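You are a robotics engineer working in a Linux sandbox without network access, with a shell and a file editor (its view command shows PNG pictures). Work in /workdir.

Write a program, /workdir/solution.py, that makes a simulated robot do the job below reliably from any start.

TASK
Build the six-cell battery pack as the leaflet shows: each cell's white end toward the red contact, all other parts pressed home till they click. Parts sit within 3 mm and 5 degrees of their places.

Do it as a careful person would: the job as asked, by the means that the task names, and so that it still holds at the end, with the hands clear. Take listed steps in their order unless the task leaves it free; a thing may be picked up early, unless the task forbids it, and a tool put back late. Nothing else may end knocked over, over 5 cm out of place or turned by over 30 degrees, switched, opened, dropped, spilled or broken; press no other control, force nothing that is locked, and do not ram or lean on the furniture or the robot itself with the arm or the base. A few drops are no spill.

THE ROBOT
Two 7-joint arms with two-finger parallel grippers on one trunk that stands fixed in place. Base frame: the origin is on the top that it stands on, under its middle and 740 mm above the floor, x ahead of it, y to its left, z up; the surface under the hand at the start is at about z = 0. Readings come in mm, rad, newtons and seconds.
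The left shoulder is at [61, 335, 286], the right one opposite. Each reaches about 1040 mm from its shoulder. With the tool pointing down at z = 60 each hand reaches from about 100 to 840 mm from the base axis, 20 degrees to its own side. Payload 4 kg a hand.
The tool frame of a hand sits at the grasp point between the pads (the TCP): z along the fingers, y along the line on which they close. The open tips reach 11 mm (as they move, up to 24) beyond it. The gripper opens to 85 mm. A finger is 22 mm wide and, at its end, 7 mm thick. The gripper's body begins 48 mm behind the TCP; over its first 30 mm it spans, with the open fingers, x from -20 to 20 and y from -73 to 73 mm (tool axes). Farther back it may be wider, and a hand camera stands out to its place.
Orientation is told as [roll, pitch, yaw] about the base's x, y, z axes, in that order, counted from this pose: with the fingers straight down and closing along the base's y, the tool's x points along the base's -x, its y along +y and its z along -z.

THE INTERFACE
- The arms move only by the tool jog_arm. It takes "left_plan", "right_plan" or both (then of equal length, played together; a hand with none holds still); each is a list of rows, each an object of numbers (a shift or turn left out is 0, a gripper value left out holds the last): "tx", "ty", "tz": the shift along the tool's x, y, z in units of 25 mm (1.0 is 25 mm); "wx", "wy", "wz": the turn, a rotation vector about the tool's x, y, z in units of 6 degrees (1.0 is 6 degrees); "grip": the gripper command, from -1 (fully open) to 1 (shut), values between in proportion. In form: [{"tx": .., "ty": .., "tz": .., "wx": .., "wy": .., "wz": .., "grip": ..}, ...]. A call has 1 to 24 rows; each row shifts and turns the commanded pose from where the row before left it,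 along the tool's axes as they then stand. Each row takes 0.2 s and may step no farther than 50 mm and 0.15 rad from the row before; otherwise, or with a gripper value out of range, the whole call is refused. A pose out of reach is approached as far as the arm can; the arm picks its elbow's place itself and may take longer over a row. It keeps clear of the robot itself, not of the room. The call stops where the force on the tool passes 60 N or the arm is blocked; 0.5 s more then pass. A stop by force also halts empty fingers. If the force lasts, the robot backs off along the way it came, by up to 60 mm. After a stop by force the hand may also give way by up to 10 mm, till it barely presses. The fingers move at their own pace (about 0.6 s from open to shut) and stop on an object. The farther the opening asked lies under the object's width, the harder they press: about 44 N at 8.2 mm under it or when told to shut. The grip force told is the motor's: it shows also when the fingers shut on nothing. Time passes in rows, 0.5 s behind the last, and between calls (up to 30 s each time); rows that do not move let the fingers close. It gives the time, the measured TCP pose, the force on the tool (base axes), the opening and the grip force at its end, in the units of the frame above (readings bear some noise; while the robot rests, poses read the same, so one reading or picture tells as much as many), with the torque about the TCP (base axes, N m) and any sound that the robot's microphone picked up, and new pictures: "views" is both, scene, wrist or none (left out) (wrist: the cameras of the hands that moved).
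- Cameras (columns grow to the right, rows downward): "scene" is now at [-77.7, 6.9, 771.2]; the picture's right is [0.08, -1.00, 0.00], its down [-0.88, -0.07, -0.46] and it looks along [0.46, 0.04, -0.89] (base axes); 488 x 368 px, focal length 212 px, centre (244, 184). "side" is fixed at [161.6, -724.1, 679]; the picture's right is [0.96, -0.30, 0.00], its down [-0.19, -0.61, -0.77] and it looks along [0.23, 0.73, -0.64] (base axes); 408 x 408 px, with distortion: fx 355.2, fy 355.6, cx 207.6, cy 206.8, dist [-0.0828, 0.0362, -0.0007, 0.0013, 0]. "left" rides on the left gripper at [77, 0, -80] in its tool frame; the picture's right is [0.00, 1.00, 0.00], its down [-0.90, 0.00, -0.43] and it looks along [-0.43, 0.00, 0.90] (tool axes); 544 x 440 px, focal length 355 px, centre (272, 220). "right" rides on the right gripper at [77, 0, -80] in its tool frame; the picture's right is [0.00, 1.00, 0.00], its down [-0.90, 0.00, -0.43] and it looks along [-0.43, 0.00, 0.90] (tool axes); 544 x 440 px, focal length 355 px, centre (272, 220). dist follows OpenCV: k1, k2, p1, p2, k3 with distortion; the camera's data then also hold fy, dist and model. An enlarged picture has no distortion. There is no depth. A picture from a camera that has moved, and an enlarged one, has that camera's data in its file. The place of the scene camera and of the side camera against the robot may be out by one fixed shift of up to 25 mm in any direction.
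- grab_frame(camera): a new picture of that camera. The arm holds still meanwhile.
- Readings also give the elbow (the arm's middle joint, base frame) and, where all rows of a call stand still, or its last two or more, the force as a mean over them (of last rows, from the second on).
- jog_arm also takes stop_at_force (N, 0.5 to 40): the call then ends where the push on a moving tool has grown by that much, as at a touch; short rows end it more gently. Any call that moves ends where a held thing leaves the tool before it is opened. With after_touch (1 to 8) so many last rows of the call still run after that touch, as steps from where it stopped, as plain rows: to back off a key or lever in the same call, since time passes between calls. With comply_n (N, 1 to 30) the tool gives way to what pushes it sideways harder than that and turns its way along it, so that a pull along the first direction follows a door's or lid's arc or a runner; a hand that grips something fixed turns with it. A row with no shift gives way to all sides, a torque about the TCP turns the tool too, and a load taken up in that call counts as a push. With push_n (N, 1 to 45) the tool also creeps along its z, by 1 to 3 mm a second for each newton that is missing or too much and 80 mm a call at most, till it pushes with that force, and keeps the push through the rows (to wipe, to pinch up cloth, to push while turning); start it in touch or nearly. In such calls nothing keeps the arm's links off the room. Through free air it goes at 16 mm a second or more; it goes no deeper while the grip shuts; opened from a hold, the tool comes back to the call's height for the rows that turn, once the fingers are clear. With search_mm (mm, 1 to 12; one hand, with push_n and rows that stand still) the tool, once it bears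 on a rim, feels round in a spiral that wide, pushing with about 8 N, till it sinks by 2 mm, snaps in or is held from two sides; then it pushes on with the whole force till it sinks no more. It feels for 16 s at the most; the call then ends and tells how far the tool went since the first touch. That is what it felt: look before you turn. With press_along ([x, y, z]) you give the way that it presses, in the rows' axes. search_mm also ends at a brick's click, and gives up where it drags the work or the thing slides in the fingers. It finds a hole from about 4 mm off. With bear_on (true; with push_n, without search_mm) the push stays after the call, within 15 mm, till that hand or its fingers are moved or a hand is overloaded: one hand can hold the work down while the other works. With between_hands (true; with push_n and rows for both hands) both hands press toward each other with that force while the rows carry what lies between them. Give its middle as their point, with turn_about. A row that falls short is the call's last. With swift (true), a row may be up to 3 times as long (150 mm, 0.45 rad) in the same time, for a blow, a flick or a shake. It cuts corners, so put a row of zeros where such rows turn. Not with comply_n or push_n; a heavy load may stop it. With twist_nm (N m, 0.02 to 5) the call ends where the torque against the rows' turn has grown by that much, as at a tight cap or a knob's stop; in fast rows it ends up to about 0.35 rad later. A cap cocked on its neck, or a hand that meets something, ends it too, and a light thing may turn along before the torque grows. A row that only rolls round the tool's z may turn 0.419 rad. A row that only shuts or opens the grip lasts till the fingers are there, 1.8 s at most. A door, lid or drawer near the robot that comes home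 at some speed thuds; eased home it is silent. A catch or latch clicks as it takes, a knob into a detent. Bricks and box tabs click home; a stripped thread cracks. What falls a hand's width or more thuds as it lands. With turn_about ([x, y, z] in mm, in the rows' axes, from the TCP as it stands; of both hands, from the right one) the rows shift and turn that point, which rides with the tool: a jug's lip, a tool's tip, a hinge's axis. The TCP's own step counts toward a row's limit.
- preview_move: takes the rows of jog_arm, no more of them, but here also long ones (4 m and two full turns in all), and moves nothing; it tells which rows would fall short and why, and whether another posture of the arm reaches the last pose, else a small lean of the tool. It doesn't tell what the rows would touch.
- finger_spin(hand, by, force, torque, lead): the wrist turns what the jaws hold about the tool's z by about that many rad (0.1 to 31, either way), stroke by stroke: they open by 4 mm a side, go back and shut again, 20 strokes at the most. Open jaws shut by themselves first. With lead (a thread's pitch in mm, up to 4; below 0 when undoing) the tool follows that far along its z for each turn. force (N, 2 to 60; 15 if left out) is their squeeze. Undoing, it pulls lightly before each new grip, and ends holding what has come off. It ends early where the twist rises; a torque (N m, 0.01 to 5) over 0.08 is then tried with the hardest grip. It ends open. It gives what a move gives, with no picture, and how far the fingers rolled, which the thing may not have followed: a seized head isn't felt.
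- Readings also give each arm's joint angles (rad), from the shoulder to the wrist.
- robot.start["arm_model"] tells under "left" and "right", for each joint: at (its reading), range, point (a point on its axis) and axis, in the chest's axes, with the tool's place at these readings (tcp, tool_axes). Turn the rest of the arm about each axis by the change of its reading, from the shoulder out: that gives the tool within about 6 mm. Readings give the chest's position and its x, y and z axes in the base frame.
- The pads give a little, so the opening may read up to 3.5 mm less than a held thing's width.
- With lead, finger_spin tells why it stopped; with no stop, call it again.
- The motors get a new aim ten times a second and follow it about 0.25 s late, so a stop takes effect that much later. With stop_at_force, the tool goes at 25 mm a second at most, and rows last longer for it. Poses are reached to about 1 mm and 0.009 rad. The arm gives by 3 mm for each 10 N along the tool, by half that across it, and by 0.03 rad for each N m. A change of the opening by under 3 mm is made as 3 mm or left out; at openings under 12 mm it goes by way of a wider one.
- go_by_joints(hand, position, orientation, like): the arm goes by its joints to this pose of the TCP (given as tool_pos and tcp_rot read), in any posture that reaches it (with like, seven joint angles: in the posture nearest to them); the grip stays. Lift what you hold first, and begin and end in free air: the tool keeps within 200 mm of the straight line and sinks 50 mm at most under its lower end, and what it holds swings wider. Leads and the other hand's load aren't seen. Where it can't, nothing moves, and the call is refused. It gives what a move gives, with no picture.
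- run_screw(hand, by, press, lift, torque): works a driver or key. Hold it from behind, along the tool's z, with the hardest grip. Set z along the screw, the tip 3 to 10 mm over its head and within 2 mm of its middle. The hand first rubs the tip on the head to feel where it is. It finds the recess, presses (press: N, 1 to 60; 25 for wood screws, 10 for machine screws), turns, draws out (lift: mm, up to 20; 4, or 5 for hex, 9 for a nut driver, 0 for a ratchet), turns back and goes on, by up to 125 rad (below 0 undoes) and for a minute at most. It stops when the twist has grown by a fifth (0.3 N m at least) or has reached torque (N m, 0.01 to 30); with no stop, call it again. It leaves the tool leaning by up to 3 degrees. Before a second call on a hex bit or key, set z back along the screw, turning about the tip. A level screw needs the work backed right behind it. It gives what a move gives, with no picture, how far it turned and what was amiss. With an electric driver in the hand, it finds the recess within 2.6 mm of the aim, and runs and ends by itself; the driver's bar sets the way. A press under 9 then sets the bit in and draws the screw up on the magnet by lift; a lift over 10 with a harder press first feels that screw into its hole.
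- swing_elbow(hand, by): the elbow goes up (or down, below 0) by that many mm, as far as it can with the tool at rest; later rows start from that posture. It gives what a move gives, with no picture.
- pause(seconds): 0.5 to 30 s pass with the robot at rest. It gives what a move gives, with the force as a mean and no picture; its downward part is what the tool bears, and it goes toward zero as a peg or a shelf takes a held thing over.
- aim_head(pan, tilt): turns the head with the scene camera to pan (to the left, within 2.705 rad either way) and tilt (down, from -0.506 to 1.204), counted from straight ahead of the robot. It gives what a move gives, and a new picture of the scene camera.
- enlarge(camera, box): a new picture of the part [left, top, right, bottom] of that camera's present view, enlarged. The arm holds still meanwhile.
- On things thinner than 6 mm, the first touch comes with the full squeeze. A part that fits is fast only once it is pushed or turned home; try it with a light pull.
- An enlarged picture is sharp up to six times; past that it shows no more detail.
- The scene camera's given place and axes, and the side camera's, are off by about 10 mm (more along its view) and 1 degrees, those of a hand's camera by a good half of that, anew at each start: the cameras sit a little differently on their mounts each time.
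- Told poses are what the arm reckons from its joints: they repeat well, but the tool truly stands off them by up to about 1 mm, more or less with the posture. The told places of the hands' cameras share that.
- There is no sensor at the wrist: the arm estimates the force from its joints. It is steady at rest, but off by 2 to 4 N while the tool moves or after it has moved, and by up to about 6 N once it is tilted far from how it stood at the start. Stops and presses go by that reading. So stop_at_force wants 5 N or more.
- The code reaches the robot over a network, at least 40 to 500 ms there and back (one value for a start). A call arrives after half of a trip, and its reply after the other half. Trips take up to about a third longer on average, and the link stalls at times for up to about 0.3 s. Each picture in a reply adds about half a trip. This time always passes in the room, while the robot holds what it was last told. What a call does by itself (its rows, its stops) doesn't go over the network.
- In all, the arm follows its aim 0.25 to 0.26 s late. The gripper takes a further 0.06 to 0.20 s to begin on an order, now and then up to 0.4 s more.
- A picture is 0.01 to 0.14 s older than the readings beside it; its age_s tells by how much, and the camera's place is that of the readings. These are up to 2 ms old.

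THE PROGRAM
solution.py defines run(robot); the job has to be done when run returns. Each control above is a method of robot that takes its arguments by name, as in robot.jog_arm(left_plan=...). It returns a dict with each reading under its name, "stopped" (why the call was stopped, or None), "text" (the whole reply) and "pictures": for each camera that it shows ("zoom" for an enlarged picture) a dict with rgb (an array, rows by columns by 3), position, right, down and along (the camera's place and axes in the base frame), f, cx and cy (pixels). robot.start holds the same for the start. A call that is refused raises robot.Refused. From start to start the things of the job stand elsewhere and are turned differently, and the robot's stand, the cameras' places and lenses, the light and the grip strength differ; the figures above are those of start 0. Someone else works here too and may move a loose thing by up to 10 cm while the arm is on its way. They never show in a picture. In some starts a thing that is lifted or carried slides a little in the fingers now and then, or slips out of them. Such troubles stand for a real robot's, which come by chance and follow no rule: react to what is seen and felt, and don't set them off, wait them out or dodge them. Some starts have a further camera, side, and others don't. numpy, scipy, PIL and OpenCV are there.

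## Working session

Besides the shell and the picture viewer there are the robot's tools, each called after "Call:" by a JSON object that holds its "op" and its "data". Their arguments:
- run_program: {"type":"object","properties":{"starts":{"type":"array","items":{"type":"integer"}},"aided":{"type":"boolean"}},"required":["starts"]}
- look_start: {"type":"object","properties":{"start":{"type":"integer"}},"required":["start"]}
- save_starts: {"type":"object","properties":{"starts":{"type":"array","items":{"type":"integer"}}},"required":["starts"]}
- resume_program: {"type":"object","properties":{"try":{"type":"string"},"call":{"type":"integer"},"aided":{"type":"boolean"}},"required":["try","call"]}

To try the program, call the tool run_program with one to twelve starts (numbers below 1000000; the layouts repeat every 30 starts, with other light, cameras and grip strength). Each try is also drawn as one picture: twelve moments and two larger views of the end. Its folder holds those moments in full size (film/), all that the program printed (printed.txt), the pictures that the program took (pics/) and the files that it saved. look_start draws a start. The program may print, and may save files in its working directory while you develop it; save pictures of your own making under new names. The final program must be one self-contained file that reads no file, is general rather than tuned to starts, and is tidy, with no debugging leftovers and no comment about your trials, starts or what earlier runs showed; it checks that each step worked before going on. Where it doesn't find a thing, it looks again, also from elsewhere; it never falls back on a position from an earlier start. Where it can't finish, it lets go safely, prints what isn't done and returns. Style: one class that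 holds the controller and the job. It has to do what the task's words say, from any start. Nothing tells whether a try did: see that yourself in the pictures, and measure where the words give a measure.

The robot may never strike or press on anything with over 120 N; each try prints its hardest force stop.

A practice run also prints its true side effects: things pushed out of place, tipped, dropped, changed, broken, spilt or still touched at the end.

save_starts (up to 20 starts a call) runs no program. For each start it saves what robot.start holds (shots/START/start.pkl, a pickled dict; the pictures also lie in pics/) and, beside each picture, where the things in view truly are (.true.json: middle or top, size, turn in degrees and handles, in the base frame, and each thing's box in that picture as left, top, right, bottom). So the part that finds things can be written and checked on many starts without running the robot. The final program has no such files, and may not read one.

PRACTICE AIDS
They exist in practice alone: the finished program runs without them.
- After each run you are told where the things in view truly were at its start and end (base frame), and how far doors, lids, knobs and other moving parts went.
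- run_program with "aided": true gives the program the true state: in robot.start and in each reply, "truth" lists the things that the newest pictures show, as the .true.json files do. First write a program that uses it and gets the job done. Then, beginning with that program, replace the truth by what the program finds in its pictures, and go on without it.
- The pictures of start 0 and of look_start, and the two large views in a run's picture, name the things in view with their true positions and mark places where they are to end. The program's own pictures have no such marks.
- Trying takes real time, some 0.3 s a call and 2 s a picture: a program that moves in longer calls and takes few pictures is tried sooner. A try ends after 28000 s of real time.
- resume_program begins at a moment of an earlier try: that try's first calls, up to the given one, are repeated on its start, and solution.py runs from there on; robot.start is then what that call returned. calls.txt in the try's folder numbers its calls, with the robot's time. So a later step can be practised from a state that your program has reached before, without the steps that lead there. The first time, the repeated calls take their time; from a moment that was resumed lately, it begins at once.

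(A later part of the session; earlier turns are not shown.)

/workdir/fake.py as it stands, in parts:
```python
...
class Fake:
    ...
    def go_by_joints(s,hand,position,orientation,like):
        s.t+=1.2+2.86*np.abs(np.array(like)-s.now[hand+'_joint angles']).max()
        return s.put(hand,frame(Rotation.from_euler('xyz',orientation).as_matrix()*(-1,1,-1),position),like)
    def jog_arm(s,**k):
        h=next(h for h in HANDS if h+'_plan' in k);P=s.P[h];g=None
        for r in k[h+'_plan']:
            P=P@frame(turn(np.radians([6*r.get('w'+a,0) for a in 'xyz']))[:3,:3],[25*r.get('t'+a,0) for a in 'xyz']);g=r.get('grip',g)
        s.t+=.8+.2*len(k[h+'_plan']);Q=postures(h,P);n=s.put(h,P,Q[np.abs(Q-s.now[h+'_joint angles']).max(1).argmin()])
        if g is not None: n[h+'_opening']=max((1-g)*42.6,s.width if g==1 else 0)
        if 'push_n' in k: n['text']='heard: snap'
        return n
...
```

```bash
cd /workdir && cat devtail.py show.sh summ.sh build.sh; tail -n 60 runs/028_start47/log.txt | cut -c1-260
```

```text
# ======== development only ========
import os, pickle, time, traceback, glob
np.set_printoptions(precision=2, suppress=True, linewidth=200)
_LOG = open('log.txt', 'w', buffering=1); _T0 = time.time(); _B = [None]; _N = [0]; _CUR = ['']
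def _log(*a): print('%6.1f %4d' % (_B[0].now['t'], time.time() - _T0), *a, file=_LOG)
def _six(p): return np.r_[p[:3, 3], np.degrees(rotvec(p))].round(1)
def _save(tag, views, form, pose, screens=()):
    ims = []
    for v in views:
        im = np.clip(v.rgb[..., ::-1] * 1.3, 0, 255).astype(np.uint8).copy()
        if pose is not None:
            for q in project(v, apply(pose, form.at[visible_edges(form, pose, v, screens)])).round().astype(int): im[q[1]:q[1] + 1, q[0]:q[0] + 2] = (255, 0, 255)
        ims.append(im[:440, :544] if im.shape[:2] == (440, 544) else cv2.resize(im, (544, 440)))
    _N[0] += 1; name = 'o%03d_%s_%s' % (_N[0], _CUR[0], tag)
    cv2.imwrite(name + '.jpg', np.hstack(ims), [1, 85])
    return name
_VIEWS = []; _FITS = []; _FORM = [None]
_fit0 = fit
def fit(*a, **k):
    r = _fit0(*a, **k); _FORM[0] = a[0]; _FITS.append(r); del _FITS[:-12]; return r
_SL = [0]; _sl0 = slide_between
def slide_between(*a): _SL[0] = _sl0(*a); return _SL[0]
def _wrap(name, after=None, before=None):
    f = getattr(PackBuilder, name)
    def g(self, *a, **k):
        _B[0] = self; _FITS.clear() if name in ('locate', 'refit', 'measure_hold', 'sight_seat') else 0
        pre = before(self, *a, **k) if before else None
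        try: r = f(self, *a, **k)
        except Exception as e:
            if name in ('refit', 'measure_hold', 'sight_seat', 'offset_from') and _VIEWS:
                _log('  FAILED', name, e, _sup(), _save(name + 'X', _VIEWS[-1:], _FORM[0], max(_FITS, key=lambda f: f[1])[0] if _FITS else None))
            if name == 'advance': _N[0] += 1; _state(self, 'mishap%03d.pkl' % _N[0]); _log('MISHAP', _N[0], repr(e), '' if isinstance(e, (Mishap, self.robot.Refused)) else traceback.format_exc())
            raise
        if after: after(self, r, pre, *a, **k)
        return r
    setattr(PackBuilder, name, g)
def _dump(tag, **k):
    def plain(v): return {a: b for a, b in vars(v).items() if a not in ('cache', 'screens', 'paint')}
    k['views'] = [plain(v) for v in k['views']]; b = _B[0]
    k.update(mat=b.mat, things=[(t.sort.name, t.pose, t.lost, t.home) for t in b.things]); pickle.dump(k, open(tag + '.pkl', 'wb'))
def _sup(): return '(' + ' '.join('%.0f' % (100 * x[1]) for x in _FITS[-6:]) + ')'
class _Spy:
    def __init__(s, r): s.r = r; s.start = r.start; s.Refused = r.Refused
    def __getattr__(s, name):
        def call(**k):
            try: n = getattr(s.r, name)(**k)
            except s.r.Refused as e: _log('     REFUSED', name, np.round(k.get('position', 0)), np.round(k.get('like', 0), 1)); raise
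            if name in ('jog_arm', 'go_by_joints'):
                h = k.get('hand') or next(h for h in HANDS if h + '_plan' in k)
                extra = [l[:60] for l in n['text'].split('\n') if l and not l.startswith(('left', 'right', 't:', 'chest', 'head'))]
                opts = {a: b for a, b in k.items() if a in ('push_n', 'search_mm')}
                if n['stopped'] or extra or opts or VERBOSE: _log('     cmd', h[0], opts or '', n[h + '_tool_pos'], 'F', n[h + '_force'], 'w', n[h + '_opening'], *extra)
            return n
        return call
_wrap('look', lambda s, r, p, *a, **k: (_VIEWS.append(r), _VIEWS.__delitem__(slice(0, -6))))
def _hop(s, r, p, h, q, *a):
    dq = np.abs(s.angles(h) - q).max()
    if VERBOSE or dq > 0.4: _log('   go', h[0], s.pose(h)[:3, 3].round(), 'tilt %.0f' % tilt(s.pose(h)), 'q', np.round(s.angles(h), 1), 'dq %.1f' % dq)
_wrap('hop', _hop)
_wrap('set_opening', lambda s, r, p, h, o: o == 0 and s.opening(h) > 0 and _log('  shut', h[0], s.now[h + '_opening']))
_wrap('relate', lambda s, r, p, part, v: np.abs(p - part.pose).max() > 0 and _log('  relate', (part.pose - p)[:3, 3].round(1)), lambda s, part, v: part.pose.copy())
_wrap('creep', lambda s, r, p, h, *g, **k: (VERBOSE or not r) and _log('   creep', h[0], r, _six(inv(g[-1]) @ s.pose(h))))
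def _locate(s, r, p, part, views):
    n = _save('locate', views, part.sort.shape, part.pose); _dump(n, views=views, before=p, after=part.pose, sort=part.sort.name)
    _log('  locate', r, _six(part.pose), 'moved', np.round(apart(p, part.pose), 1), 'sup %.2f' % _fit0(part.sort.shape, part.pose, views, (.4,), (.01,)*3+(1e-5,)*3, s.screens(part, part.pose[:3,3]))[1], 'like %.2f' % likeness(part.sort, part.pose, views), n)
_wrap('locate', _locate, lambda s, part, v: part.pose.copy())
_wrap('examine', lambda s, r, p, part: part.sort in (FUSE, SWITCH) and _log('  examine', r, _save('exam', _VIEWS[-4:] if not r else _VIEWS[-2:], part.sort.shape, part.pose) if part.sort in (FUSE, SWITCH) else ''))
_wh0 = PackBuilder.whereabouts
def _wh(s, part):
    for k, p in enumerate(_wh0(s, part)):
        if k or part.lost: _log('  seek', k, _six(p), _save('seek', _VIEWS[-3:], part.sort.shape, p))
        yield p
PackBuilder.whereabouts = _wh
_wrap('refit', lambda s, r, p, h, part, pose: _log('  refit', h[0], (r[:3, 3] - pose[:3, 3]).round(1), np.degrees(rotvec(r @ inv(pose))).round(1), _sup(), _save('refit', _VIEWS[-1:], part.sort.shape, r)))
def _hold(s, r, p, h):
    hold = s.held[h]
    if hold.view is not _VIEWS[-1]: return
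    n = _save('hold', _VIEWS[-1:], hold.part.sort.shape, _VIEWS[-1].tool @ inv(hold.grip))
    _dump(n, views=_VIEWS[-1:], before=p, after=hold.grip, sort=hold.part.sort.name)
    _log('  hold', h[0], 'w', s.opening(h), 'slide', _SL[0], 'moved', (apply(inv(hold.grip), hold.part.sort.shape.middle) - apply(inv(p), hold.part.sort.shape.middle)).round(1), np.degrees(rotvec(inv(hold.grip) @ p)).round(1), _sup(), n)
_wrap('measure_hold', _hold, lambda s, h: s.held[h].grip.copy())
def _sight(s, r, p, h, part, seat):
    g, t = s.guide(part); e = g.pose @ t @ seat
    _log('  sight', h[0], (r[0][:3, 3] - e[:3, 3]).round(1), np.degrees(rotvec(r[0] @ inv(e))).round(1), _sup(), _save('sight', _VIEWS[-1:], g.sort.shape, r[0] @ inv(t @ seat), s.screens(g, e[:3, 3])))
_wrap('sight_seat', _sight)
_wrap('offset_from', lambda s, r, p, h, part, seat: _log('  offset', np.round(r[1:], 1), _six(inv(seat) @ inv(s.the(TRAY).pose) @ part.pose), _sup(), _save('offset', _VIEWS[-1:], part.sort.shape, max(_FITS[-3:], key=lambda f: f[1])[0])))
_wrap('plan_pick', lambda s, r, p, part, seats: _log(' PICK' if r.exact else ' ROUGH', r.hand, 'w', r.width, 'cost %.1f tilt %.0f' % (r.cost, tilt(r.pose @ r.grip)), 'tip', apply(r.grip, (0, 0, tip_reach(r.width))).round(1), 'appr', r.grip[:3, 2].round(2)))
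_wrap('hand_over', None, lambda s, h, r: _log(' HANDOVER from', h, 'w', r.width, 'cost %.1f' % r.cost, 'tip', apply(r.grip, (0, 0, tip_reach(r.width))).round(1), 'at', r.place[:3, 3].round()))
_wrap('insert', lambda s, r, p, h, seat: _log('  inserted, click', s.clicks), lambda s, h, seat: _log(' INSERT', h))
_wrap('press', lambda s, r, p, *a: _log('  pressed, height %.1f' % r))
_wrap('put_down', None, lambda s, h: _log(' PUTDOWN', h))
_wrap('advance')
def _begin(s, sort, seats):
    k = sum(t.home for t in s.things); _CUR[0] = '%02d%s' % (k, sort.name.split()[-1][:3]); _log('PART', k, sort.name)
    s.now = s.robot.pause(seconds=0.5) if k else s.now
    _state(s, 'state%02d.pkl' % k)
def _state(s, f):
    pickle.dump(dict(now={a: b for a, b in s.now.items() if a != 'pictures'}, things=[dict(vars(t), sort=t.sort.name) for t in s.things], keep=s.keep_out, border=s.border, mount=s.mount, mat=s.mat, aim=s.aim, setbacks=s.setbacks,
                     held={h: v and dict(vars(v), part=s.things.index(v.part), view=None) for h, v in s.held.items()}), open(f, 'wb'))
def _restore(b, f):
    S = pickle.load(open(f, 'rb')); K = {s.name: s for s, _ in STOCK}
    b.things = [Record(**dict(t, sort=K[t['sort']])) for t in S['things']]
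    b.keep_out, b.border, b.mount, b.mat, b.aim, b.setbacks, b.now = S['keep'], S['border'], S['mount'], S['mat'], S['aim'], S['setbacks'], S['now']
    b.held = {h: v and Record(**dict(v, part=b.things[v['part']])) for h, v in S['held'].items()}
    return b
_wrap('mount_part', None, _begin)
_wrap('find_bench', lambda s, r, p: _log('bench', [(t.sort.name, None if t.lost else t.pose[:3, 3].round().tolist()) for t in s.things], [_six(inv(MOUNT) @ m) for m in s.mount.values()]))
_steps0 = leaflet_steps
def run(robot):
    global leaflet_steps
    done = 0; robot = _Spy(robot)
    if RESUME:
        robot.start['pictures'] = {h: robot.grab_frame(camera=h)['pictures'][h] for h in HANDS}
        b = _restore(PackBuilder(robot), RESUME); b.find_bench = lambda: True; b.now = robot.start
        done = sum(t.home for t in b.things)
    else: b = PackBuilder(robot)
    _B[0] = b; leaflet_steps = lambda: _steps0()[done:LAST] if isinstance(LAST, int) else [_steps0()[k] for k in LAST]
    import io, contextlib
    out = io.StringIO()
    try:
        with contextlib.redirect_stdout(out): b.run()
    finally:
        L = out.getvalue().splitlines(); print(sum('in place' in l for l in L), 'placed;', '; '.join(l for l in L if 'in place' not in l)[:600], 'real', round(time.time() - _T0))
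#!/bin/bash
# show.sh RUN [from-part] [to-part]
sed -n "/PART ${2:-0} /,/PART ${3:-99} /p" /workdir/runs/$1/log.txt | cut -c1-6,12-165 | sed 's/  */ /g; s/\[ /[/g; s/ \]/]/g; s/_[0-9][0-9][a-z]*_[a-zA-Z_]*$//'
#!/bin/bash
# summ.sh RUNNO
for d in /workdir/runs/$1_start*; do echo "== $(basename $d): $(tail -1 $d/log.txt | cut -c1-6) $(grep -c REFUSED $d/log.txt) refused"; awk '/PART/{p=$4" "$5} /MISHAP|ROUGH|PUTDOWN|seek/{ $2=""; sub(/Mishap\(/,""); print "  ",p,substr($0,1,75)}' $d/log.txt | sed 's/  */ /g' | head -${2:-12}; done
#!/bin/bash
# ./build.sh final | ./build.sh [LAST] [RESUME] [VERBOSE]
cd /workdir; cat src/[a-y]_*.py > solution.py
if [ "$1" != final ]; then echo "LAST=${1:-99};RESUME='$2';VERBOSE=${3:-0}" >> solution.py; cat devtail.py >> solution.py; fi
python -m py_compile solution.py
1425.6 1028   hold r w 19.0 slide 0.0 moved [-0.  -0.8 -0. ] [-0.4 -0.2 -0.1] (87 87 88) o082_12fus_hold
1425.6 1028  INSERT right
1439.0 1038   sight r [-0.7  1.1  0. ] [-0.1 -0.   0. ] (81 81 57) o083_12fus_sight
1443.8 1044      cmd r {'push_n': 18} [418.5, -159.3, 49.6] F [1.8, 0.0, 17.4] w 18.8 heard: snap
1450.7 1047   inserted, click 1
1450.7 1047 PART 13 lid
1463.9 1056   relate [1.3 0.1 0.2]
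1463.9 1056   locate True [304.2   4.1   0.2   0.    0.  -81. ] moved [2.5 0.2] sup 1.00 like 0.77 o084_13lid_locate
1463.9 1056  PICK left w 60.0 cost 0.3 tilt 0 tip [6.  0.  3.2] appr [ 0.  0. -1.]
1480.6 1064   refit l [ 0.1  0.4 -0. ] [-0.  -0.  -0.1] (100 100 100) o085_13lid_refit
1486.1 1067   shut l 60.1
1491.1 1072   hold l w 60.0 slide 0.0 moved [ 0.2 -0.   0.2] [-0.2 -0.4 -0. ] (91 91 90) o086_13lid_hold
1491.1 1072  INSERT left
1498.8 1080   sight l [-0.4  2.2 -0.8] [-0.  -0.1 -0.1] (62 69 66) o087_13lid_sight
1507.2 1091      cmd l {'push_n': 18} [418.9, -39.2, 44.8] F [1.9, -1.1, 17.8] w 60.1
1509.2 1095      cmd l {'push_n': 30} [419.2, -39.1, 43.4] F [3.8, -2.7, 30.1] w 60.1 heard: snap
1515.8 1099   inserted, click 1
1515.8 1099 PART 14 pin
1533.8 1109   locate True [ 269.5 -380.7    7.6   -5.    89.9    5. ] moved [ 1.2 26.7] sup 0.91 like 0.73 o088_14pin_locate
1533.8 1110  PICK right w 5.0 cost 3.4 tilt 15 tip [  2.6   0.  -15.5] appr [ 0.97  0.   -0.26]
1541.4 1114   refit r [ 0.4  0.1 -0. ] [-0.   0.1  0.2] (91 91 91) o089_14pin_refit
1546.4 1116   shut r 4.8
1547.8 1119      cmd r  [260.1, -381.2, 73.4] F [2.9, -0.1, 0.5] w 0.0 stopped in row 4 (right hand): the held thing left the tool;
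1549.9 1119 MISHAP 90 Mishap('it slipped out of the fingers') 
1569.7 1130   seek 0 [ 268.6 -383.     6.1   76.5   39.6  136.5] o091_14pin_seek
1582.0 1136   locate True [ 270.  -383.1    7.5   -7.7   89.8    7.7] moved [  2.  144.3] sup 0.81 like 0.66 o092_14pin_locate
1582.0 1138  PICK right w 5.0 cost 5.2 tilt 15 tip [  2.6   0.  -15.5] appr [ 0.97  0.   -0.26]
1591.0 1142   refit r [-0.1 -0.2  0. ] [-0.   0.1 -0.6] (90 90 90) o093_14pin_refit
1595.8 1145   shut r 4.8
1600.4 1149   hold r w 5.0 slide 0.0 moved [ 0.2 -0.5  0.1] [-0.   0.4 -0.2] (89 88 88) o094_14pin_hold
1600.4 1149  HANDOVER from right w 13.0 cost 5.6 tip [0.  0.  2.4] at [320. 161. 132.]
1624.2 1167   refit l [ 0.3  0.1 -0.1] [ 1.4  0.4 -0.2] (86 86 87) o095_14pin_refit
1630.0 1171   shut l 12.7
1644.0 1181   hold l w 12.5 slide 0.0 moved [ 0.3 -0.4  0.2] [ 0.2  0.8 -0. ] (93 93 90) o096_14pin_hold
1644.0 1181  INSERT left
1657.6 1190   sight l [0.6 0.7 0. ] [ 0.  0. -0.] (93 100 67) o097_14pin_sight
1660.2 1195      cmd l  [420.3, -165.8, 67.7] F [0.9, 1.2, 0.1] w 12.7 stopped in row 8 (left hand): the force on the tool changed 
1662.9 1195    creep l False [-0.2 -0.7 -6.7 -0.1 -0.2 -0.2]
1662.9 1198      cmd l {'push_n': 18} [419.1, -164.6, 65.6] F [3.0, -2.8, 15.3] w 12.7
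1664.9 1202      cmd l {'push_n': 30} [418.5, -164.1, 61.7] F [6.0, -8.2, 28.1] w 12.7 heard: snap
1668.4 1208      cmd l  [408.5, -159.7, 76.0] F [0.9, 0.7, -0.7] w 16.8 stopped in row 4 (left hand): the held thing left the tool; 
1671.7 1209   inserted, click 1
1671.7 1209 PART 15 pin
1691.5 1218   locate True [180.3 -83.    6.5  26.7  87.1 -26.7] moved [ 2.2 10.8] sup 0.82 like 0.69 o098_15pin_locate
1691.5 1220  PICK left w 5.0 cost 2.2 tilt 0 tip [  5.4   0.  -13.5] appr [1. 0. 0.]
1700.6 1224   refit l [-0.3  0.   0. ] [0.  0.  0.1] (81 80 80) o099_15pin_refit
1705.5 1226   shut l 4.8
1710.3 1230   hold l w 5.0 slide 0.0 moved [0.1 0.1 0. ] [-0.  -0.5 -0.2] (80 80 80) o100_15pin_hold
1710.3 1231  HANDOVER from left w 13.0 cost 3.9 tip [0.  0.  1.6] at [ 320. -161.   81.]
1727.9 1243   refit r [-0.   0.2  0.6] [-1.  -0.3 -0. ] (97 97 97) o101_15pin_refit
1733.2 1246   shut r 12.7
1748.8 1257   hold r w 12.5 slide 0.0 moved [ 0.1 -0.   0. ] [0.  0.6 0. ] (96 96 88) o102_15pin_hold
1748.8 1257  INSERT right
1759.7 1267   sight r [-0.5 -0.7  0.2] [ 0. -0. -0.] (46 45 42) o103_15pin_sight
1762.2 1272      cmd r  [419.9, 96.5, 71.4] F [2.2, 1.3, 1.1] w 12.7 stopped in row 6 (right hand): the force on the tool changed
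1764.2 1272    creep r False [  0.2   0.6 -10.7   0.1   0.    0. ]
1764.2 1300      cmd r {'push_n': 12, 'search_mm': 3} [419.3, 98.0, 67.3] F [2.0, 2.4, 7.4] w 12.7 the right tool went since the first touch: [-0.5, 1.6, -4.0]
1781.7 1304      cmd r {'push_n': 18} [419.2, 97.6, 67.2] F [2.9, 2.5, 17.7] w 12.7
1783.7 1307      cmd r {'push_n': 30} [418.6, 95.7, 61.9] F [5.8, 5.4, 27.2] w 12.7 heard: snap
1790.5 1313   inserted, click 1
```

```bash
cd /workdir && awk '$0 ~ /16[56][0-9]\.|167[0-3]\./' runs/028_start47/calls.txt | cut -c1-260 | head -30; head -3 runs/028_start47/calls.txt | cut -c1-200; grep -h "left the tool" runs/028_*/log.txt | cut -c1-150
```

```text
792 1654.3 s go_by_joints
793 1655.7 s pause
794 1656.0 s enlarge
795 1657.6 s pause
796 1657.9 s enlarge
797 1660.2 s jog_arm
798 1662.9 s jog_arm
799 1664.9 s jog_arm
800 1666.9 s jog_arm
801 1668.4 s jog_arm
802 1670.3 s jog_arm
803 1671.7 s jog_arm
804 1673.2 s pause
1 1.1 s jog_arm
2 2.8 s go_by_joints
3 4.1 s pause
 661.8  504      cmd r  [282.3, 288.1, 88.9] F [-0.2, 1.8, 1.2] w 0.0 stopped (right hand): the held thing left the tool; the comm
 398.4  324      cmd l  [280.1, -137.7, 64.7] F [-0.8, -1.2, -0.2] w 32.3 stopped (left hand): the held thing left the tool; the comma
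 750.2  569      cmd l  [455.0, 283.0, 84.4] F [-0.7, -0.8, 0.3] w 0.0 stopped in row 4 (left hand): the held thing left the tool; 
1440.1 1049      cmd r  [545.6, -318.6, 70.3] F [1.2, -0.1, -3.6] w 0.0 stopped (right hand): the held thing left the tool; the comm
1078.4  789      cmd l  [418.6, -102.7, 99.4] F [1.6, -0.6, -0.2] w 0.0 stopped (left hand): the held thing left the tool; the comma
1157.5  840      cmd r  [396.5, -159.4, 79.1] F [-0.8, 0.6, 0.9] w 0.0 stopped (right hand): the held thing left the tool; the comm
1547.8 1119      cmd r  [260.1, -381.2, 73.4] F [2.9, -0.1, 0.5] w 0.0 stopped in row 4 (right hand): the held thing left the tool;
1668.4 1208      cmd l  [408.5, -159.7, 76.0] F [0.9, 0.7, -0.7] w 16.8 stopped in row 4 (left hand): the held thing left the tool; 
1377.0 1027      cmd l  [175.9, -305.7, 71.7] F [1.1, -1.0, 0.1] w 0.0 stopped (left hand): the held thing left the tool; the comma
```

```bash
cd /workdir && cat src/e_plan.py | sed -n 1,162p; grep -n "def as_rows" -A14 src/*.py; grep -n "def glide" -A12 src/*.py
```

```text
# --------------------------------------------------------------------------
# Room for the hand, and the ways to grip a thing. Costs: lower is better, infinite is out of the question.
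# --------------------------------------------------------------------------

ROUGH = 8


def solids_of(form, pose):
    """The convex pieces of a shape in the outer frame: their planes and their bounds."""
    back = inv(pose)
    return [(planes @ back, corners.min(axis=0), corners.max(axis=0))
            for planes, corners in zip(form.planes, (apply(pose, solid) for solid in form.solids))]


def room(form, poses, solids, most=10.0):
    """For each pose of a shape, the least distance (up to `most`) from its skin to the solids."""
    poses, skin = np.reshape(poses, (-1, 4, 4)), form.skin
    gaps, reach = np.full(len(poses), float(most)), np.tile(skin.radii + most, len(poses))
    middles = np.ascontiguousarray(apply(poses, skin.middles).reshape(-1, 3).T)
    lows, highs = middles - reach, middles + reach
    least, greatest = lows.min(axis=1, initial=np.inf), highs.max(axis=1, initial=-np.inf)
    for planes, low, high in solids:
        if all(low < greatest) and all(high > least):
            near = np.flatnonzero(np.all((lows < high[:, None]) & (highs > low[:, None]), axis=0))
            near = near[-depth_in(planes, middles[:, near].T) < reach[near]]
            pose, patch = np.divmod(near, len(skin.radii))
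            distances = -depth_in(planes, apply(poses[pose], skin.points[patch])) - skin.give[patch]
            np.minimum.at(gaps, pose, distances.min(axis=1))
    return gaps


def headroom(form, poses):
    """For each pose of a shape, the height of its lowest point."""
    points, give = form.skin.points.reshape(-1, 3), form.skin.give.ravel()
    return (poses[..., 2, :3] @ points.T - give).min(axis=-1) + poses[..., 2, 3]


def open_for(width):
    return max(width + 6.5, 13.0)


def gripping_room(width, tools, solids):
    """Room for a hand that comes in open and shuts on something of this width, or lets go of it and leaves."""
    gaps = room(hand_shape(open_for(width)), tools, solids, 3)
    for form, back in ((hand_shape(width), 0), (hand_shape(open_for(width)), 15), (hand_shape(open_for(width)), 40)):
        free = gaps > -3
        gaps[free] = np.minimum(gaps[free], room(form, behind(tools[free], back), solids, 3))
    return gaps


def gap_cost(gaps, least):
    return np.where(gaps < least, np.inf, 0.9 * (3 - gaps))


def ramp(value, easy, limit):
    share = np.maximum((value - easy) / (limit - easy), 0)
    return np.where(share > 1, np.inf, 4 * share ** 2)


def posture(hand, poses):
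    """The better joint angles for each pose, and their cost."""
    angles, span = postures(hand, poses), span_of(hand, poses)[1]
    swivel, bend, roll = np.moveaxis(np.abs(angles[..., 4:]), -1, 0)
    costs = ramp(swivel, 1.8, 2.8) + ramp(bend, 0.5, 0.22) + ramp(bend, 1.6, 1.95) + ramp(roll, 2.4, 2.9)
    rank = np.minimum(costs, 20) + 0.01 * swivel + 20 * (np.maximum(swivel, roll) > 3.04)
    return (np.where((rank[0] < rank[1])[..., None], *angles),
            costs.min(axis=0) + ramp(span, 300, 252) + ramp(span, 620, 722) + ramp(angles[0, ..., 0], 1.0, 1.7))


def strain(hand, poses):
    return posture(hand, poses)[1]


@functools.lru_cache(None)
def grips_on(sort, faces):
    """Tool poses, in the thing's frame, that pinch these faces, and their costs. On a round thing only that
    counts which the pads cover on both sides of its axis."""
    counts = np.clip(faces.size * (1 - faces.closing) / 0.4, 1, 28).astype(int)
    spots = grid(*[((np.arange(n) + 0.5) / n - 0.5) * size for n, size in zip(counts, faces.size)])
    patch = np.prod(faces.size) / faces.width / len(spots)
    poses, costs = [], []
    for angle in range(0, 360, 15):
        axes = spin(faces.closing, angle) @ tool((0, 0, 0), faces.closing, np.roll(faces.closing, 1))
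        across, deep = np.abs(axes[:3, :3].T[[0, 2]]) @ faces.size / 2
        side = np.arange(0, min(across + 8, 70), np.clip(across / 8, 1, 6))
        tips = grid(np.r_[-side[:0:-1], side], deep - 0.8 * np.arange(-3, (2 * deep - 2) / 0.8))
        tips = tips[tips[:, 1] < 25 - deep]
        covered = True
        for points in [spots] if sort.axis is None else [spots, spots * (2 * sort.axis - 1)]:
            x, z = np.abs(points @ axes[:3, 0] - tips[:, :1]), points @ axes[:3, 2] - tips[:, 1:]
            covered &= np.hypot(np.maximum(x - 8, 0), np.maximum(z + 3, 0)) < 3
        firm = covered.sum(axis=1) * patch > 0.4 * faces.enough
        tips, covered = tips[firm], covered[firm]
        hold = covered.sum(axis=1) * patch / faces.enough
        off_middle = faces.middle + covered @ spots / covered.sum(axis=1)[:, None] - sort.shape.middle
        costs.append(-4 * np.log(np.minimum(hold, 1)) + 3 * np.linalg.norm(off_middle, axis=1) / sort.shape.radius
                     + 0.03 * np.abs(tips[:, 0]) + 0.5 * (angle % 90 > 0))
        origins = np.column_stack([tips[:, 0], np.zeros(len(tips)), tips[:, 1] - tip_reach(faces.width)])
        poses.append(shift(faces.middle) @ axes @ stack(0 * origins, origins))
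    poses, costs = np.vstack(poses), np.concatenate(costs)
    return np.vstack([poses, poses @ spin(Z, 180)]), np.r_[costs, costs]


def exact_grips(sort, pose):
    """Groups of grips square to the faces of a thing: its pose, their width, the grips and their costs."""
    for angle, faces in itertools.product([0] if sort.axis is None else (0, 15, -15, 30, -30), sort.pinches):
        grips, costs = grips_on(sort, faces)
        yield pose @ spin(sort.axis, angle) if angle else pose, faces.width, grips, costs + abs(angle) / 30


def rough_grips(sort, pose):
    """The same for grips from any side that shut on a thing askew, good only to lift it out of a tight spot."""
    middle = apply(pose, sort.shape.middle)
    options = grid((0, 4, -4, 8, -8), np.arange(0, 7, 0.75), (0, 4, -4, 8, -8), (0, 15, -15, 30, -30), (0, 180))
    aside, deep, roll, pitch, flip = options.T
    tips = stack(np.radians(roll[:, None]) * X, np.column_stack([aside, 0 * aside, -deep]))
    tips = tips @ stack(np.radians(180 + pitch[:, None]) * Y, 0 * Z) @ stack(np.radians(flip[:, None]) * Z, 0 * Z)
    for yaw in range(0, 180, 10):
        axes = shift(middle) @ spin(Z, yaw)
        span = apply(inv(axes) @ pose, sort.shape.corners)[:, 1]
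        width = float(np.ceil(np.ptp(span)))
        cover = deep - np.abs(np.sin(np.radians(roll))) * width / 2
        if width < 72:
            tools = axes @ shift((span.min() + span.max()) / 2 * Y) @ behind(tips, tip_reach(width))
            yield pose, width, inv(pose) @ tools, ROUGH + ramp(cover, 2.5, -0.6) + (np.abs(aside) + np.abs(roll)) / 4


def grazing(sort, width, grips):
    """The cost of the hand's coming near the thing anywhere but on the pinched faces."""
    gaps = room(hand_shape(width + 4), grips, solids_of(sort.shape, np.eye(4)), 3)
    return np.where(gaps < 0.3, np.inf, 4 * np.maximum(1.8 - gaps, 0))


def hands_room(giver, taker):
    """Room between two hands on one thing; each is a width and its grips in the thing's frame."""
    (width, grip), (other_width, grips) = giver, taker
    gaps = gripping_room(other_width, grips, solids_of(hand_shape(width), grip))
    return np.minimum(gaps, room(hand_shape(other_width), grips, solids_of(hand_shape(open_for(width)), grip), 3))


@functools.lru_cache(None)
def meeting_places():
    """Frames in the air before the trunk where a thing may change hands, and their costs."""
    options = grid(range(240, 420, 40), range(-160, 200, 80), (80, 130), range(-75, 90, 15), (-15, 0, 15))
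    poses = np.array([shift(x, y, z) @ spin(Z, yaw) @ spin(X, lean) for x, y, z, yaw, lean in options])
    return poses, np.square((options - (300, 0, 80, 0, 0)) / (150, 250, 70, 70, 25)).sum(axis=1)


def canonical(sort, pose, leeway=1):
    """The pose made exactly level if it nearly is; a round thing is turned about its axis till its y is level."""
    middle, axes = apply(pose, sort.shape.middle), pose[:3, :3]
    if sort.axis is not None:
        level = np.cross(Z, axes @ sort.axis)
        if np.linalg.norm(level) > 0.1:
            pose = pose @ turn(sort.axis * np.arctan2(unit(level) @ axes @ np.cross(sort.axis, Y), level @ axes[:, 1]
                                                      / np.linalg.norm(level)))
    steepest = pose[:3, np.argmax(np.abs(pose[2, :3]))]
    lean = swing(steepest * np.sign(steepest[2]), Z)
    nearly = np.linalg.norm(lean) < leeway * np.clip(1.2 / sort.shape.radius, 0.015, 0.07)
    return turn(lean, middle) @ pose if nearly else pose
src/d_arm.py:113:def as_rows(path):
src/d_arm.py-114-    rows = []
src/d_arm.py-115-    for a, b in zip(path, path[1:]):
src/d_arm.py-116-        step = inv(a) @ b
src/d_arm.py-117-        values = np.r_[step[:3, 3] / 25, np.degrees(rotvec(step)) / 6]
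src/d_arm.py-118-        rows.append(dict(zip(("tx", "ty", "tz", "wx", "wy", "wz"), map(float, values))))
src/d_arm.py-119-    return rows
src/d_arm.py-120-
src/d_arm.py-121-
src/d_arm.py-122-def grip_value(opening):
src/d_arm.py-123-    return float(np.clip(1 - opening / 42.6, -1, 1))
src/d_arm.py:105:def glide(start, goal, stride=45.0, swerve=0.14):
src/d_arm.py-106-    """Poses along a straight line, the tool turning the short way."""
src/d_arm.py-107-    way, vector = goal[:3, 3] - start[:3, 3], rotvec(inv(start) @ goal)
src/d_arm.py-108-    count = int(np.ceil(max(np.linalg.norm(way) / stride, np.linalg.norm(vector) / swerve, 1)))
src/d_arm.py-109-    shares = np.arange(1, count + 1)[:, None] / count
src/d_arm.py-110-    return list(stack(0 * shares * Z, shares * way) @ start @ stack(shares * vector, 0 * Z))
src/d_arm.py-111-
src/d_arm.py-112-
src/d_arm.py-113-def as_rows(path):
src/d_arm.py-114-    rows = []
src/d_arm.py-115-    for a, b in zip(path, path[1:]):
src/d_arm.py-116-        step = inv(a) @ b
src/d_arm.py-117-        values = np.r_[step[:3, 3] / 25, np.degrees(rotvec(step)) / 6]
```

```bash
cd /workdir && cat > exp.py <<'EOF'
import numpy as np
def run(robot):
    def show(tag, r):
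        print(tag, r['t'], r['left_tool_pos'], r['left_tcp_rot'], 'F', r['left_force'], 'w', r['left_opening'], r['left_finger_force'], [l for l in r['text'].split('\n') if l and not l.startswith(('left_', 'right_', 't:', 'chest', 'head'))])
        return r
    show('start', robot.start)
    show('pause', robot.pause(seconds=1))
    show('open', robot.jog_arm(left_plan=[{'grip': 1 - 19.5 / 42.6}]))
    show('pause', robot.pause(seconds=1))
    show('up', robot.jog_arm(left_plan=[{'tz': -0.1}]))
    show('up', robot.jog_arm(left_plan=[{'tz': -0.1}]))
    show('up', robot.jog_arm(left_plan=[{'tz': -0.1}]))
    show('up', robot.jog_arm(left_plan=[{'tz': -0.1}]))
    show('up', robot.jog_arm(left_plan=[{'tz': -0.1}]))
    show('up', robot.jog_arm(left_plan=[{'tz': -0.2}]))
    show('up', robot.jog_arm(left_plan=[{'tz': -0.2}]))
    show('up', robot.jog_arm(left_plan=[{'tz': -0.4}]*3))
EOF
cp exp.py solution.py
```

```text
(no output)
```

Call:
{"op": "resume_program", "data": {"try": "028_start47", "call": 799}}

```text
start 47: the program ran to its end; ended at 1666 s after 11 calls; force stops 0; side effects: none; picture: runs/029_start47/film.png
truly, at the start (base frame, mm): lithium cell middle [261.0, 317.0, 17.0], turned -81.0 degrees; lithium cell middle [308.0, 324.0, 17.0], turned 99.0 degrees; lithium cell middle [356.0, 331.0, 17.0], turned -81.0 degrees; lithium cell middle [275.0, 226.0, 17.0], turned 99.0 degrees; lithium cell middle [322.0, 233.0, 17.0], turned 99.0 degrees; lithium cell middle [370.0, 240.0, 17.0], turned -81.0 degrees; blue contact bridge middle [476.0, -138.0, 9.0], turned 0.0 degrees; red contact bridge middle [590.0, -389.0, 3.0], turned 138.0 degrees; white contact bridge middle [253.0, -208.0, 3.0], turned 43.0 degrees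; white contact bridge middle [327.0, -196.0, 3.0], turned 58.0 degrees; protection board middle [518.0, 66.0, 21.0], turned -92.0 degrees; yellow fuse middle [522.0, -132.0, 3.0], turned 6.0 degrees; white thermal switch middle [601.0, -327.0, 3.0], turned 0.0 degrees; battery lid middle [304.0, 4.0, 7.0], turned -81.0 degrees; locking pin middle [268.0, -381.0, 7.0], turned -173.0 degrees; locking pin middle [178.0, -82.0, 7.0], turned 146.0 degrees
truly, at the end (base frame, mm): lithium cell middle [437.0, 37.0, 22.0], turned -90.0 degrees; lithium cell middle [437.0, -34.0, 22.0], turned -90.0 degrees; lithium cell middle [402.0, -34.0, 22.0], turned -90.0 degrees; lithium cell middle [402.0, 37.0, 22.0], turned -90.0 degrees; lithium cell middle [402.0, -106.0, 22.0], turned -90.0 degrees; lithium cell middle [437.0, -107.0, 22.0], turned -90.0 degrees; blue contact bridge middle [420.0, 74.0, 23.0], turned 90.0 degrees; red contact bridge middle [419.0, -142.0, 23.0], turned -90.0 degrees; white contact bridge middle [420.0, -70.0, 23.0], turned 89.0 degrees; white contact bridge middle [420.0, 2.0, 23.0], turned 91.0 degrees; protection board middle [420.0, -34.0, 31.0], turned 90.0 degrees; yellow fuse middle [419.0, -154.0, 23.0], turned 90.0 degrees; white thermal switch middle [420.0, 85.0, 23.0], turned 90.0 degrees; battery lid middle [420.0, -34.0, 29.0], turned -90.0 degrees; locking pin middle [277.0, -380.0, 10.0], turned 18.0 degrees; locking pin middle [178.0, -82.0, 7.0], turned 146.0 degrees
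start 1650.1 [418.9, -163.9, 58.6] [-0.018, -0.01, 0.524] F [3.1, -3.8, 17.1] w 0.0 31.8 ["left joints allow a turn about the tool's z of: [1.92, -5.411]"]
pause 1652.0 [418.7, -163.9, 58.6] [-0.018, -0.01, 0.524] F [2.7, -3.7, 17.1] w 0.0 31.8 []
open 1653.9 [418.6, -164.3, 59.3] [-0.016, -0.008, 0.524] F [-0.2, -0.2, 1.9] w 20.0 0.2 ["left joints allow a turn about the tool's z of: [1.92, -5.236]"]
pause 1655.7 [418.5, -164.3, 59.3] [-0.016, -0.008, 0.524] F [-0.1, -0.4, 2.1] w 20.0 0.1 []
up 1657.3 [417.6, -163.1, 58.8] [-0.007, -0.014, 0.523] F [1.3, -2.5, 14.3] w 17.2 1.9 ["left joints allow a turn about the tool's z of: [1.92, -5.411]"]
up 1658.4 [417.3, -162.8, 58.9] [-0.007, -0.014, 0.523] F [1.9, -3.5, 11.3] w 17.2 1.6 ["left joints allow a turn about the tool's z of: [1.92, -5.411]"]
up 1659.4 [417.2, -162.6, 58.9] [-0.004, -0.014, 0.524] F [1.6, -3.5, 8.8] w 17.2 0.9 ["left joints allow a turn about the tool's z of: [1.92, -5.411]"]
up 1660.4 [416.3, -161.1, 59.2] [0.0, -0.014, 0.525] F [2.2, -3.2, 4.1] w 16.8 0.9 ["left joints allow a turn about the tool's z of: [1.92, -5.411]"]
up 1662.0 [415.3, -159.4, 59.1] [0.0, -0.012, 0.525] F [1.8, -0.2, 2.3] w 20.0 0.0 ["left joints allow a turn about the tool's z of: [1.92, -5.411]"]
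up 1663.2 [414.8, -158.4, 62.7] [0.007, -0.012, 0.525] F [-0.7, 0.1, -1.5] w 20.0 0.1 ["left joints allow a turn about the tool's z of: [1.92, -5.411]"]
up 1664.3 [414.9, -158.1, 67.4] [0.007, -0.012, 0.525] F [-0.1, 0.4, -1.3] w 20.0 0.1 ["left joints allow a turn about the tool's z of: [1.92, -5.236]"]
up 1665.7 [414.7, -158.4, 97.7] [0.007, -0.012, 0.525] F [0.8, 1.6, 0.0] w 20.0 0.0 ["left joints allow a turn about the tool's z of: [1.92, -5.236]"]
```

```bash
cd /workdir && cat > exp.py <<'EOF'
import numpy as np
from scipy.spatial.transform import Rotation
def run(robot):
    def show(tag, r):
        print(tag, r['t'], r['left_tool_pos'], r['left_tcp_rot'], 'F', r['left_force'], 'w', r['left_opening'], r['left_finger_force'], [l[:80] for l in r['text'].split('\n') if l and not l.startswith(('left', 'right_', 't:', 'chest', 'head'))])
        return r
    def push(r, f, way=(-0.3, 0.42, -1)):
        R = Rotation.from_euler('xyz', r['left_tcp_rot']).as_matrix() * (-1, 1, -1)
        w = np.array(way) / np.linalg.norm(way)
        return show('push%d' % f, robot.jog_arm(left_plan=[{'tz': 0.0}] * 6, push_n=f, press_along=(w @ R).tolist()))
    r = show('start', robot.start)
    p0, o0 = list(r['left_tool_pos']), list(r['left_tcp_rot'])
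    def probe():
        show(' still', robot.jog_arm(left_plan=[{'tz': -0.02}]))
        r = show(' up', robot.jog_arm(left_plan=[{'tz': -0.4}] * 2))
        r = robot.go_by_joints(hand='left', position=[p0[0], p0[1], p0[2] + 5], orientation=[0, 0, o0[2]], like=r['left_joint angles'])
        r = robot.jog_arm(left_plan=[{'tz': 0.1}] * 3, stop_at_force=8)
        r = show('touch', r)
        r = push(r, 18)
        return push(r, 30)
    r = show('joints', robot.go_by_joints(hand='left', position=p0, orientation=o0, like=r['left_joint angles']))
    r = probe()
    r = show('comply', robot.jog_arm(left_plan=[{'tz': 0.0}] * 6, comply_n=2))
    r = probe()
    r = push(r, 1)
    r = probe()
    r = show('joints up', robot.go_by_joints(hand='left', position=[r['left_tool_pos'][0], r['left_tool_pos'][1], r['left_tool_pos'][2] + 3], orientation=r['left_tcp_rot'], like=r['left_joint angles']))
    r = probe()
    show('stop', robot.jog_arm(left_plan=[{'tz': -0.1}] * 4, stop_at_force=5))
    r = probe()
EOF
cp exp.py solution.py
```

```text
(no output)
```

Call:
{"op": "resume_program", "data": {"try": "028_start47", "call": 799}}

```text
start 47: the program ran to its end; ended at 1703 s after 35 calls; force stops 0; side effects: wb lid is still touched; picture: runs/030_start47/film.png
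truly, at the start (base frame, mm): lithium cell middle [261.0, 317.0, 17.0], turned -81.0 degrees; lithium cell middle [308.0, 324.0, 17.0], turned 99.0 degrees; lithium cell middle [356.0, 331.0, 17.0], turned -81.0 degrees; lithium cell middle [275.0, 226.0, 17.0], turned 99.0 degrees; lithium cell middle [322.0, 233.0, 17.0], turned 99.0 degrees; lithium cell middle [370.0, 240.0, 17.0], turned -81.0 degrees; blue contact bridge middle [476.0, -138.0, 9.0], turned 0.0 degrees; red contact bridge middle [590.0, -389.0, 3.0], turned 138.0 degrees; white contact bridge middle [253.0, -208.0, 3.0], turned 43.0 degrees; white contact bridge middle [327.0, -196.0, 3.0], turned 58.0 degrees; protection board middle [518.0, 66.0, 21.0], turned -92.0 degrees; yellow fuse middle [522.0, -132.0, 3.0], turned 6.0 degrees; white thermal switch middle [601.0, -327.0, 3.0], turned 0.0 degrees; battery lid middle [304.0, 4.0, 7.0], turned -81.0 degrees; locking pin middle [268.0, -381.0, 7.0], turned -173.0 degrees; locking pin middle [178.0, -82.0, 7.0], turned 146.0 degrees
truly, at the end (base frame, mm): protection board middle [420.0, -34.0, 31.0], turned 90.0 degrees; battery lid middle [420.0, -34.0, 29.0], turned -90.0 degrees; locking pin middle [277.0, -380.0, 10.0], turned 18.0 degrees; battery shell middle [420.0, -34.0, 21.0], turned -90.0 degrees; contact block middle [405.0, -315.0, 8.0], turned -90.0 degrees; board holder middle [518.0, 66.0, 6.0], turned -92.0 degrees; battery leaflet middle [679.0, -35.0, 133.0], turned -90.0 degrees; yellow caddy handle middle [335.0, -545.0, 10.0], turned -94.0 degrees; blue caddy handle middle [335.0, -595.0, 10.0], turned -85.0 degrees; backup drive middle [480.0, -540.0, 56.0], turned -90.0 degrees; backup drive middle [480.0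, -578.0, 56.0], turned 90.0 degrees; red caddy handle middle [335.0, -645.0, 10.0], turned -87.0 degrees; backup drive middle [480.0, -616.0, 56.0], turned 90.0 degrees; backup drive middle [480.0, -654.0, 56.0], turned -90.0 degrees; green caddy handle middle [335.0, -695.0, 10.0], turned -90.0 degrees; drive rack middle [480.0, -620.0, 13.0], turned -90.0 degrees
 0.0, 0.525] F [1.7, 1.2, 3.1] w 0.0 31.4 []
push18 1658.0 [418.6, -164.0, 58.6] [-0.021, -0.002, 0.524] F [2.8, -1.3, 18.2] w 0.0 31.7 []
push30 1660.1 [418.2, -163.5, 58.4] [-0.038, -0.003, 0.523] F [4.9, -4.2, 30.2] w 0.0 31.6 []
comply 1662.1 [416.0, -160.6, 58.9] [-0.018, 0.0, 0.523] F [2.3, -0.7, 2.1] w 0.0 32.0 []
 still 1663.2 [415.6, -160.2, 59.0] [-0.021, 0.0, 0.524] F [2.2, 0.1, 1.1] w 0.0 32.2 []
 up 1664.5 [414.9, -159.1, 76.6] [-0.016, 0.0, 0.524] F [0.5, -0.6, -1.3] w 0.0 32.3 []
touch 1667.0 [419.3, -164.5, 59.0] [0.0, 0.0, 0.524] F [-0.3, 2.2, 4.6] w 0.0 32.0 []
push18 1669.0 [419.0, -164.1, 58.8] [-0.019, -0.002, 0.524] F [2.1, -0.7, 18.0] w 0.0 31.8 []
push30 1671.1 [418.7, -163.7, 58.4] [-0.037, -0.002, 0.524] F [3.3, -3.3, 30.7] w 0.0 31.8 []
push1 1673.1 [419.3, -164.5, 58.7] [0.0, 0.0, 0.524] F [0.4, 2.6, 2.9] w 0.0 31.8 []
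 still 1674.1 [419.4, -164.6, 58.7] [0.0, 0.0, 0.524] F [0.6, 2.4, 2.9] w 0.0 31.5 []
 up 1675.3 [420.0, -164.6, 77.2] [0.0, 0.0, 0.524] F [-0.6, 1.4, -0.3] w 0.0 32.4 []
touch 1677.9 [419.4, -164.5, 58.7] [0.0, 0.0, 0.524] F [0.2, 0.7, 4.1] w 0.0 31.4 []
push18 1679.9 [419.0, -164.1, 58.5] [-0.019, -0.002, 0.524] F [3.1, -2.4, 16.6] w 0.0 31.7 []
push30 1681.9 [418.5, -163.4, 58.5] [-0.035, -0.004, 0.524] F [3.3, -3.3, 31.3] w 0.0 31.8 []
joints up 1683.0 [418.4, -163.0, 60.9] [-0.035, -0.004, 0.524] F [1.4, -0.3, -2.1] w 0.0 32.0 []
 still 1684.0 [418.6, -163.4, 62.2] [-0.035, -0.004, 0.524] F [1.2, 0.1, -1.8] w 0.0 32.7 []
 up 1685.2 [418.3, -162.8, 81.9] [-0.036, -0.004, 0.523] F [-0.1, 1.9, -1.4] w 0.0 32.4 []
touch 1687.9 [418.8, -164.0, 58.8] [-0.003, -0.002, 0.524] F [-1.1, 0.9, 5.5] w 0.0 31.9 []
push18 1689.9 [418.7, -163.7, 58.6] [-0.021, -0.002, 0.524] F [0.1, -1.9, 19.2] w 0.0 31.7 []
push30 1692.0 [418.2, -163.1, 58.3] [-0.038, -0.004, 0.524] F [2.2, -3.5, 31.8] w 0.0 32.4 []
stop 1693.5 [418.0, -163.0, 59.2] [-0.038, -0.004, 0.524] F [-0.7, -0.8, 1.1] w 0.0 32.6 ['stopped in row 4 (left hand): the force on the tool changed by as much as was as']
 still 1694.5 [418.1, -163.1, 59.1] [-0.038, -0.004, 0.524] F [-0.9, -0.6, 1.4] w 0.0 32.0 []
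 up 1695.8 [417.5, -162.7, 78.9] [-0.038, -0.004, 0.524] F [1.4, 0.3, -1.8] w 0.0 32.0 []
touch 1698.4 [419.0, -164.1, 58.9] [-0.003, 0.0, 0.524] F [-1.9, 0.4, 3.6] w 0.0 32.0 []
push18 1700.4 [418.6, -163.7, 58.7] [-0.023, -0.002, 0.524] F [-0.1, -0.9, 18.2] w 0.0 31.5 []
push30 1702.4 [418.5, -163.0, 58.4] [-0.042, -0.002, 0.524] F [1.4, -3.3, 31.6] w 0.0 32.2 []
```

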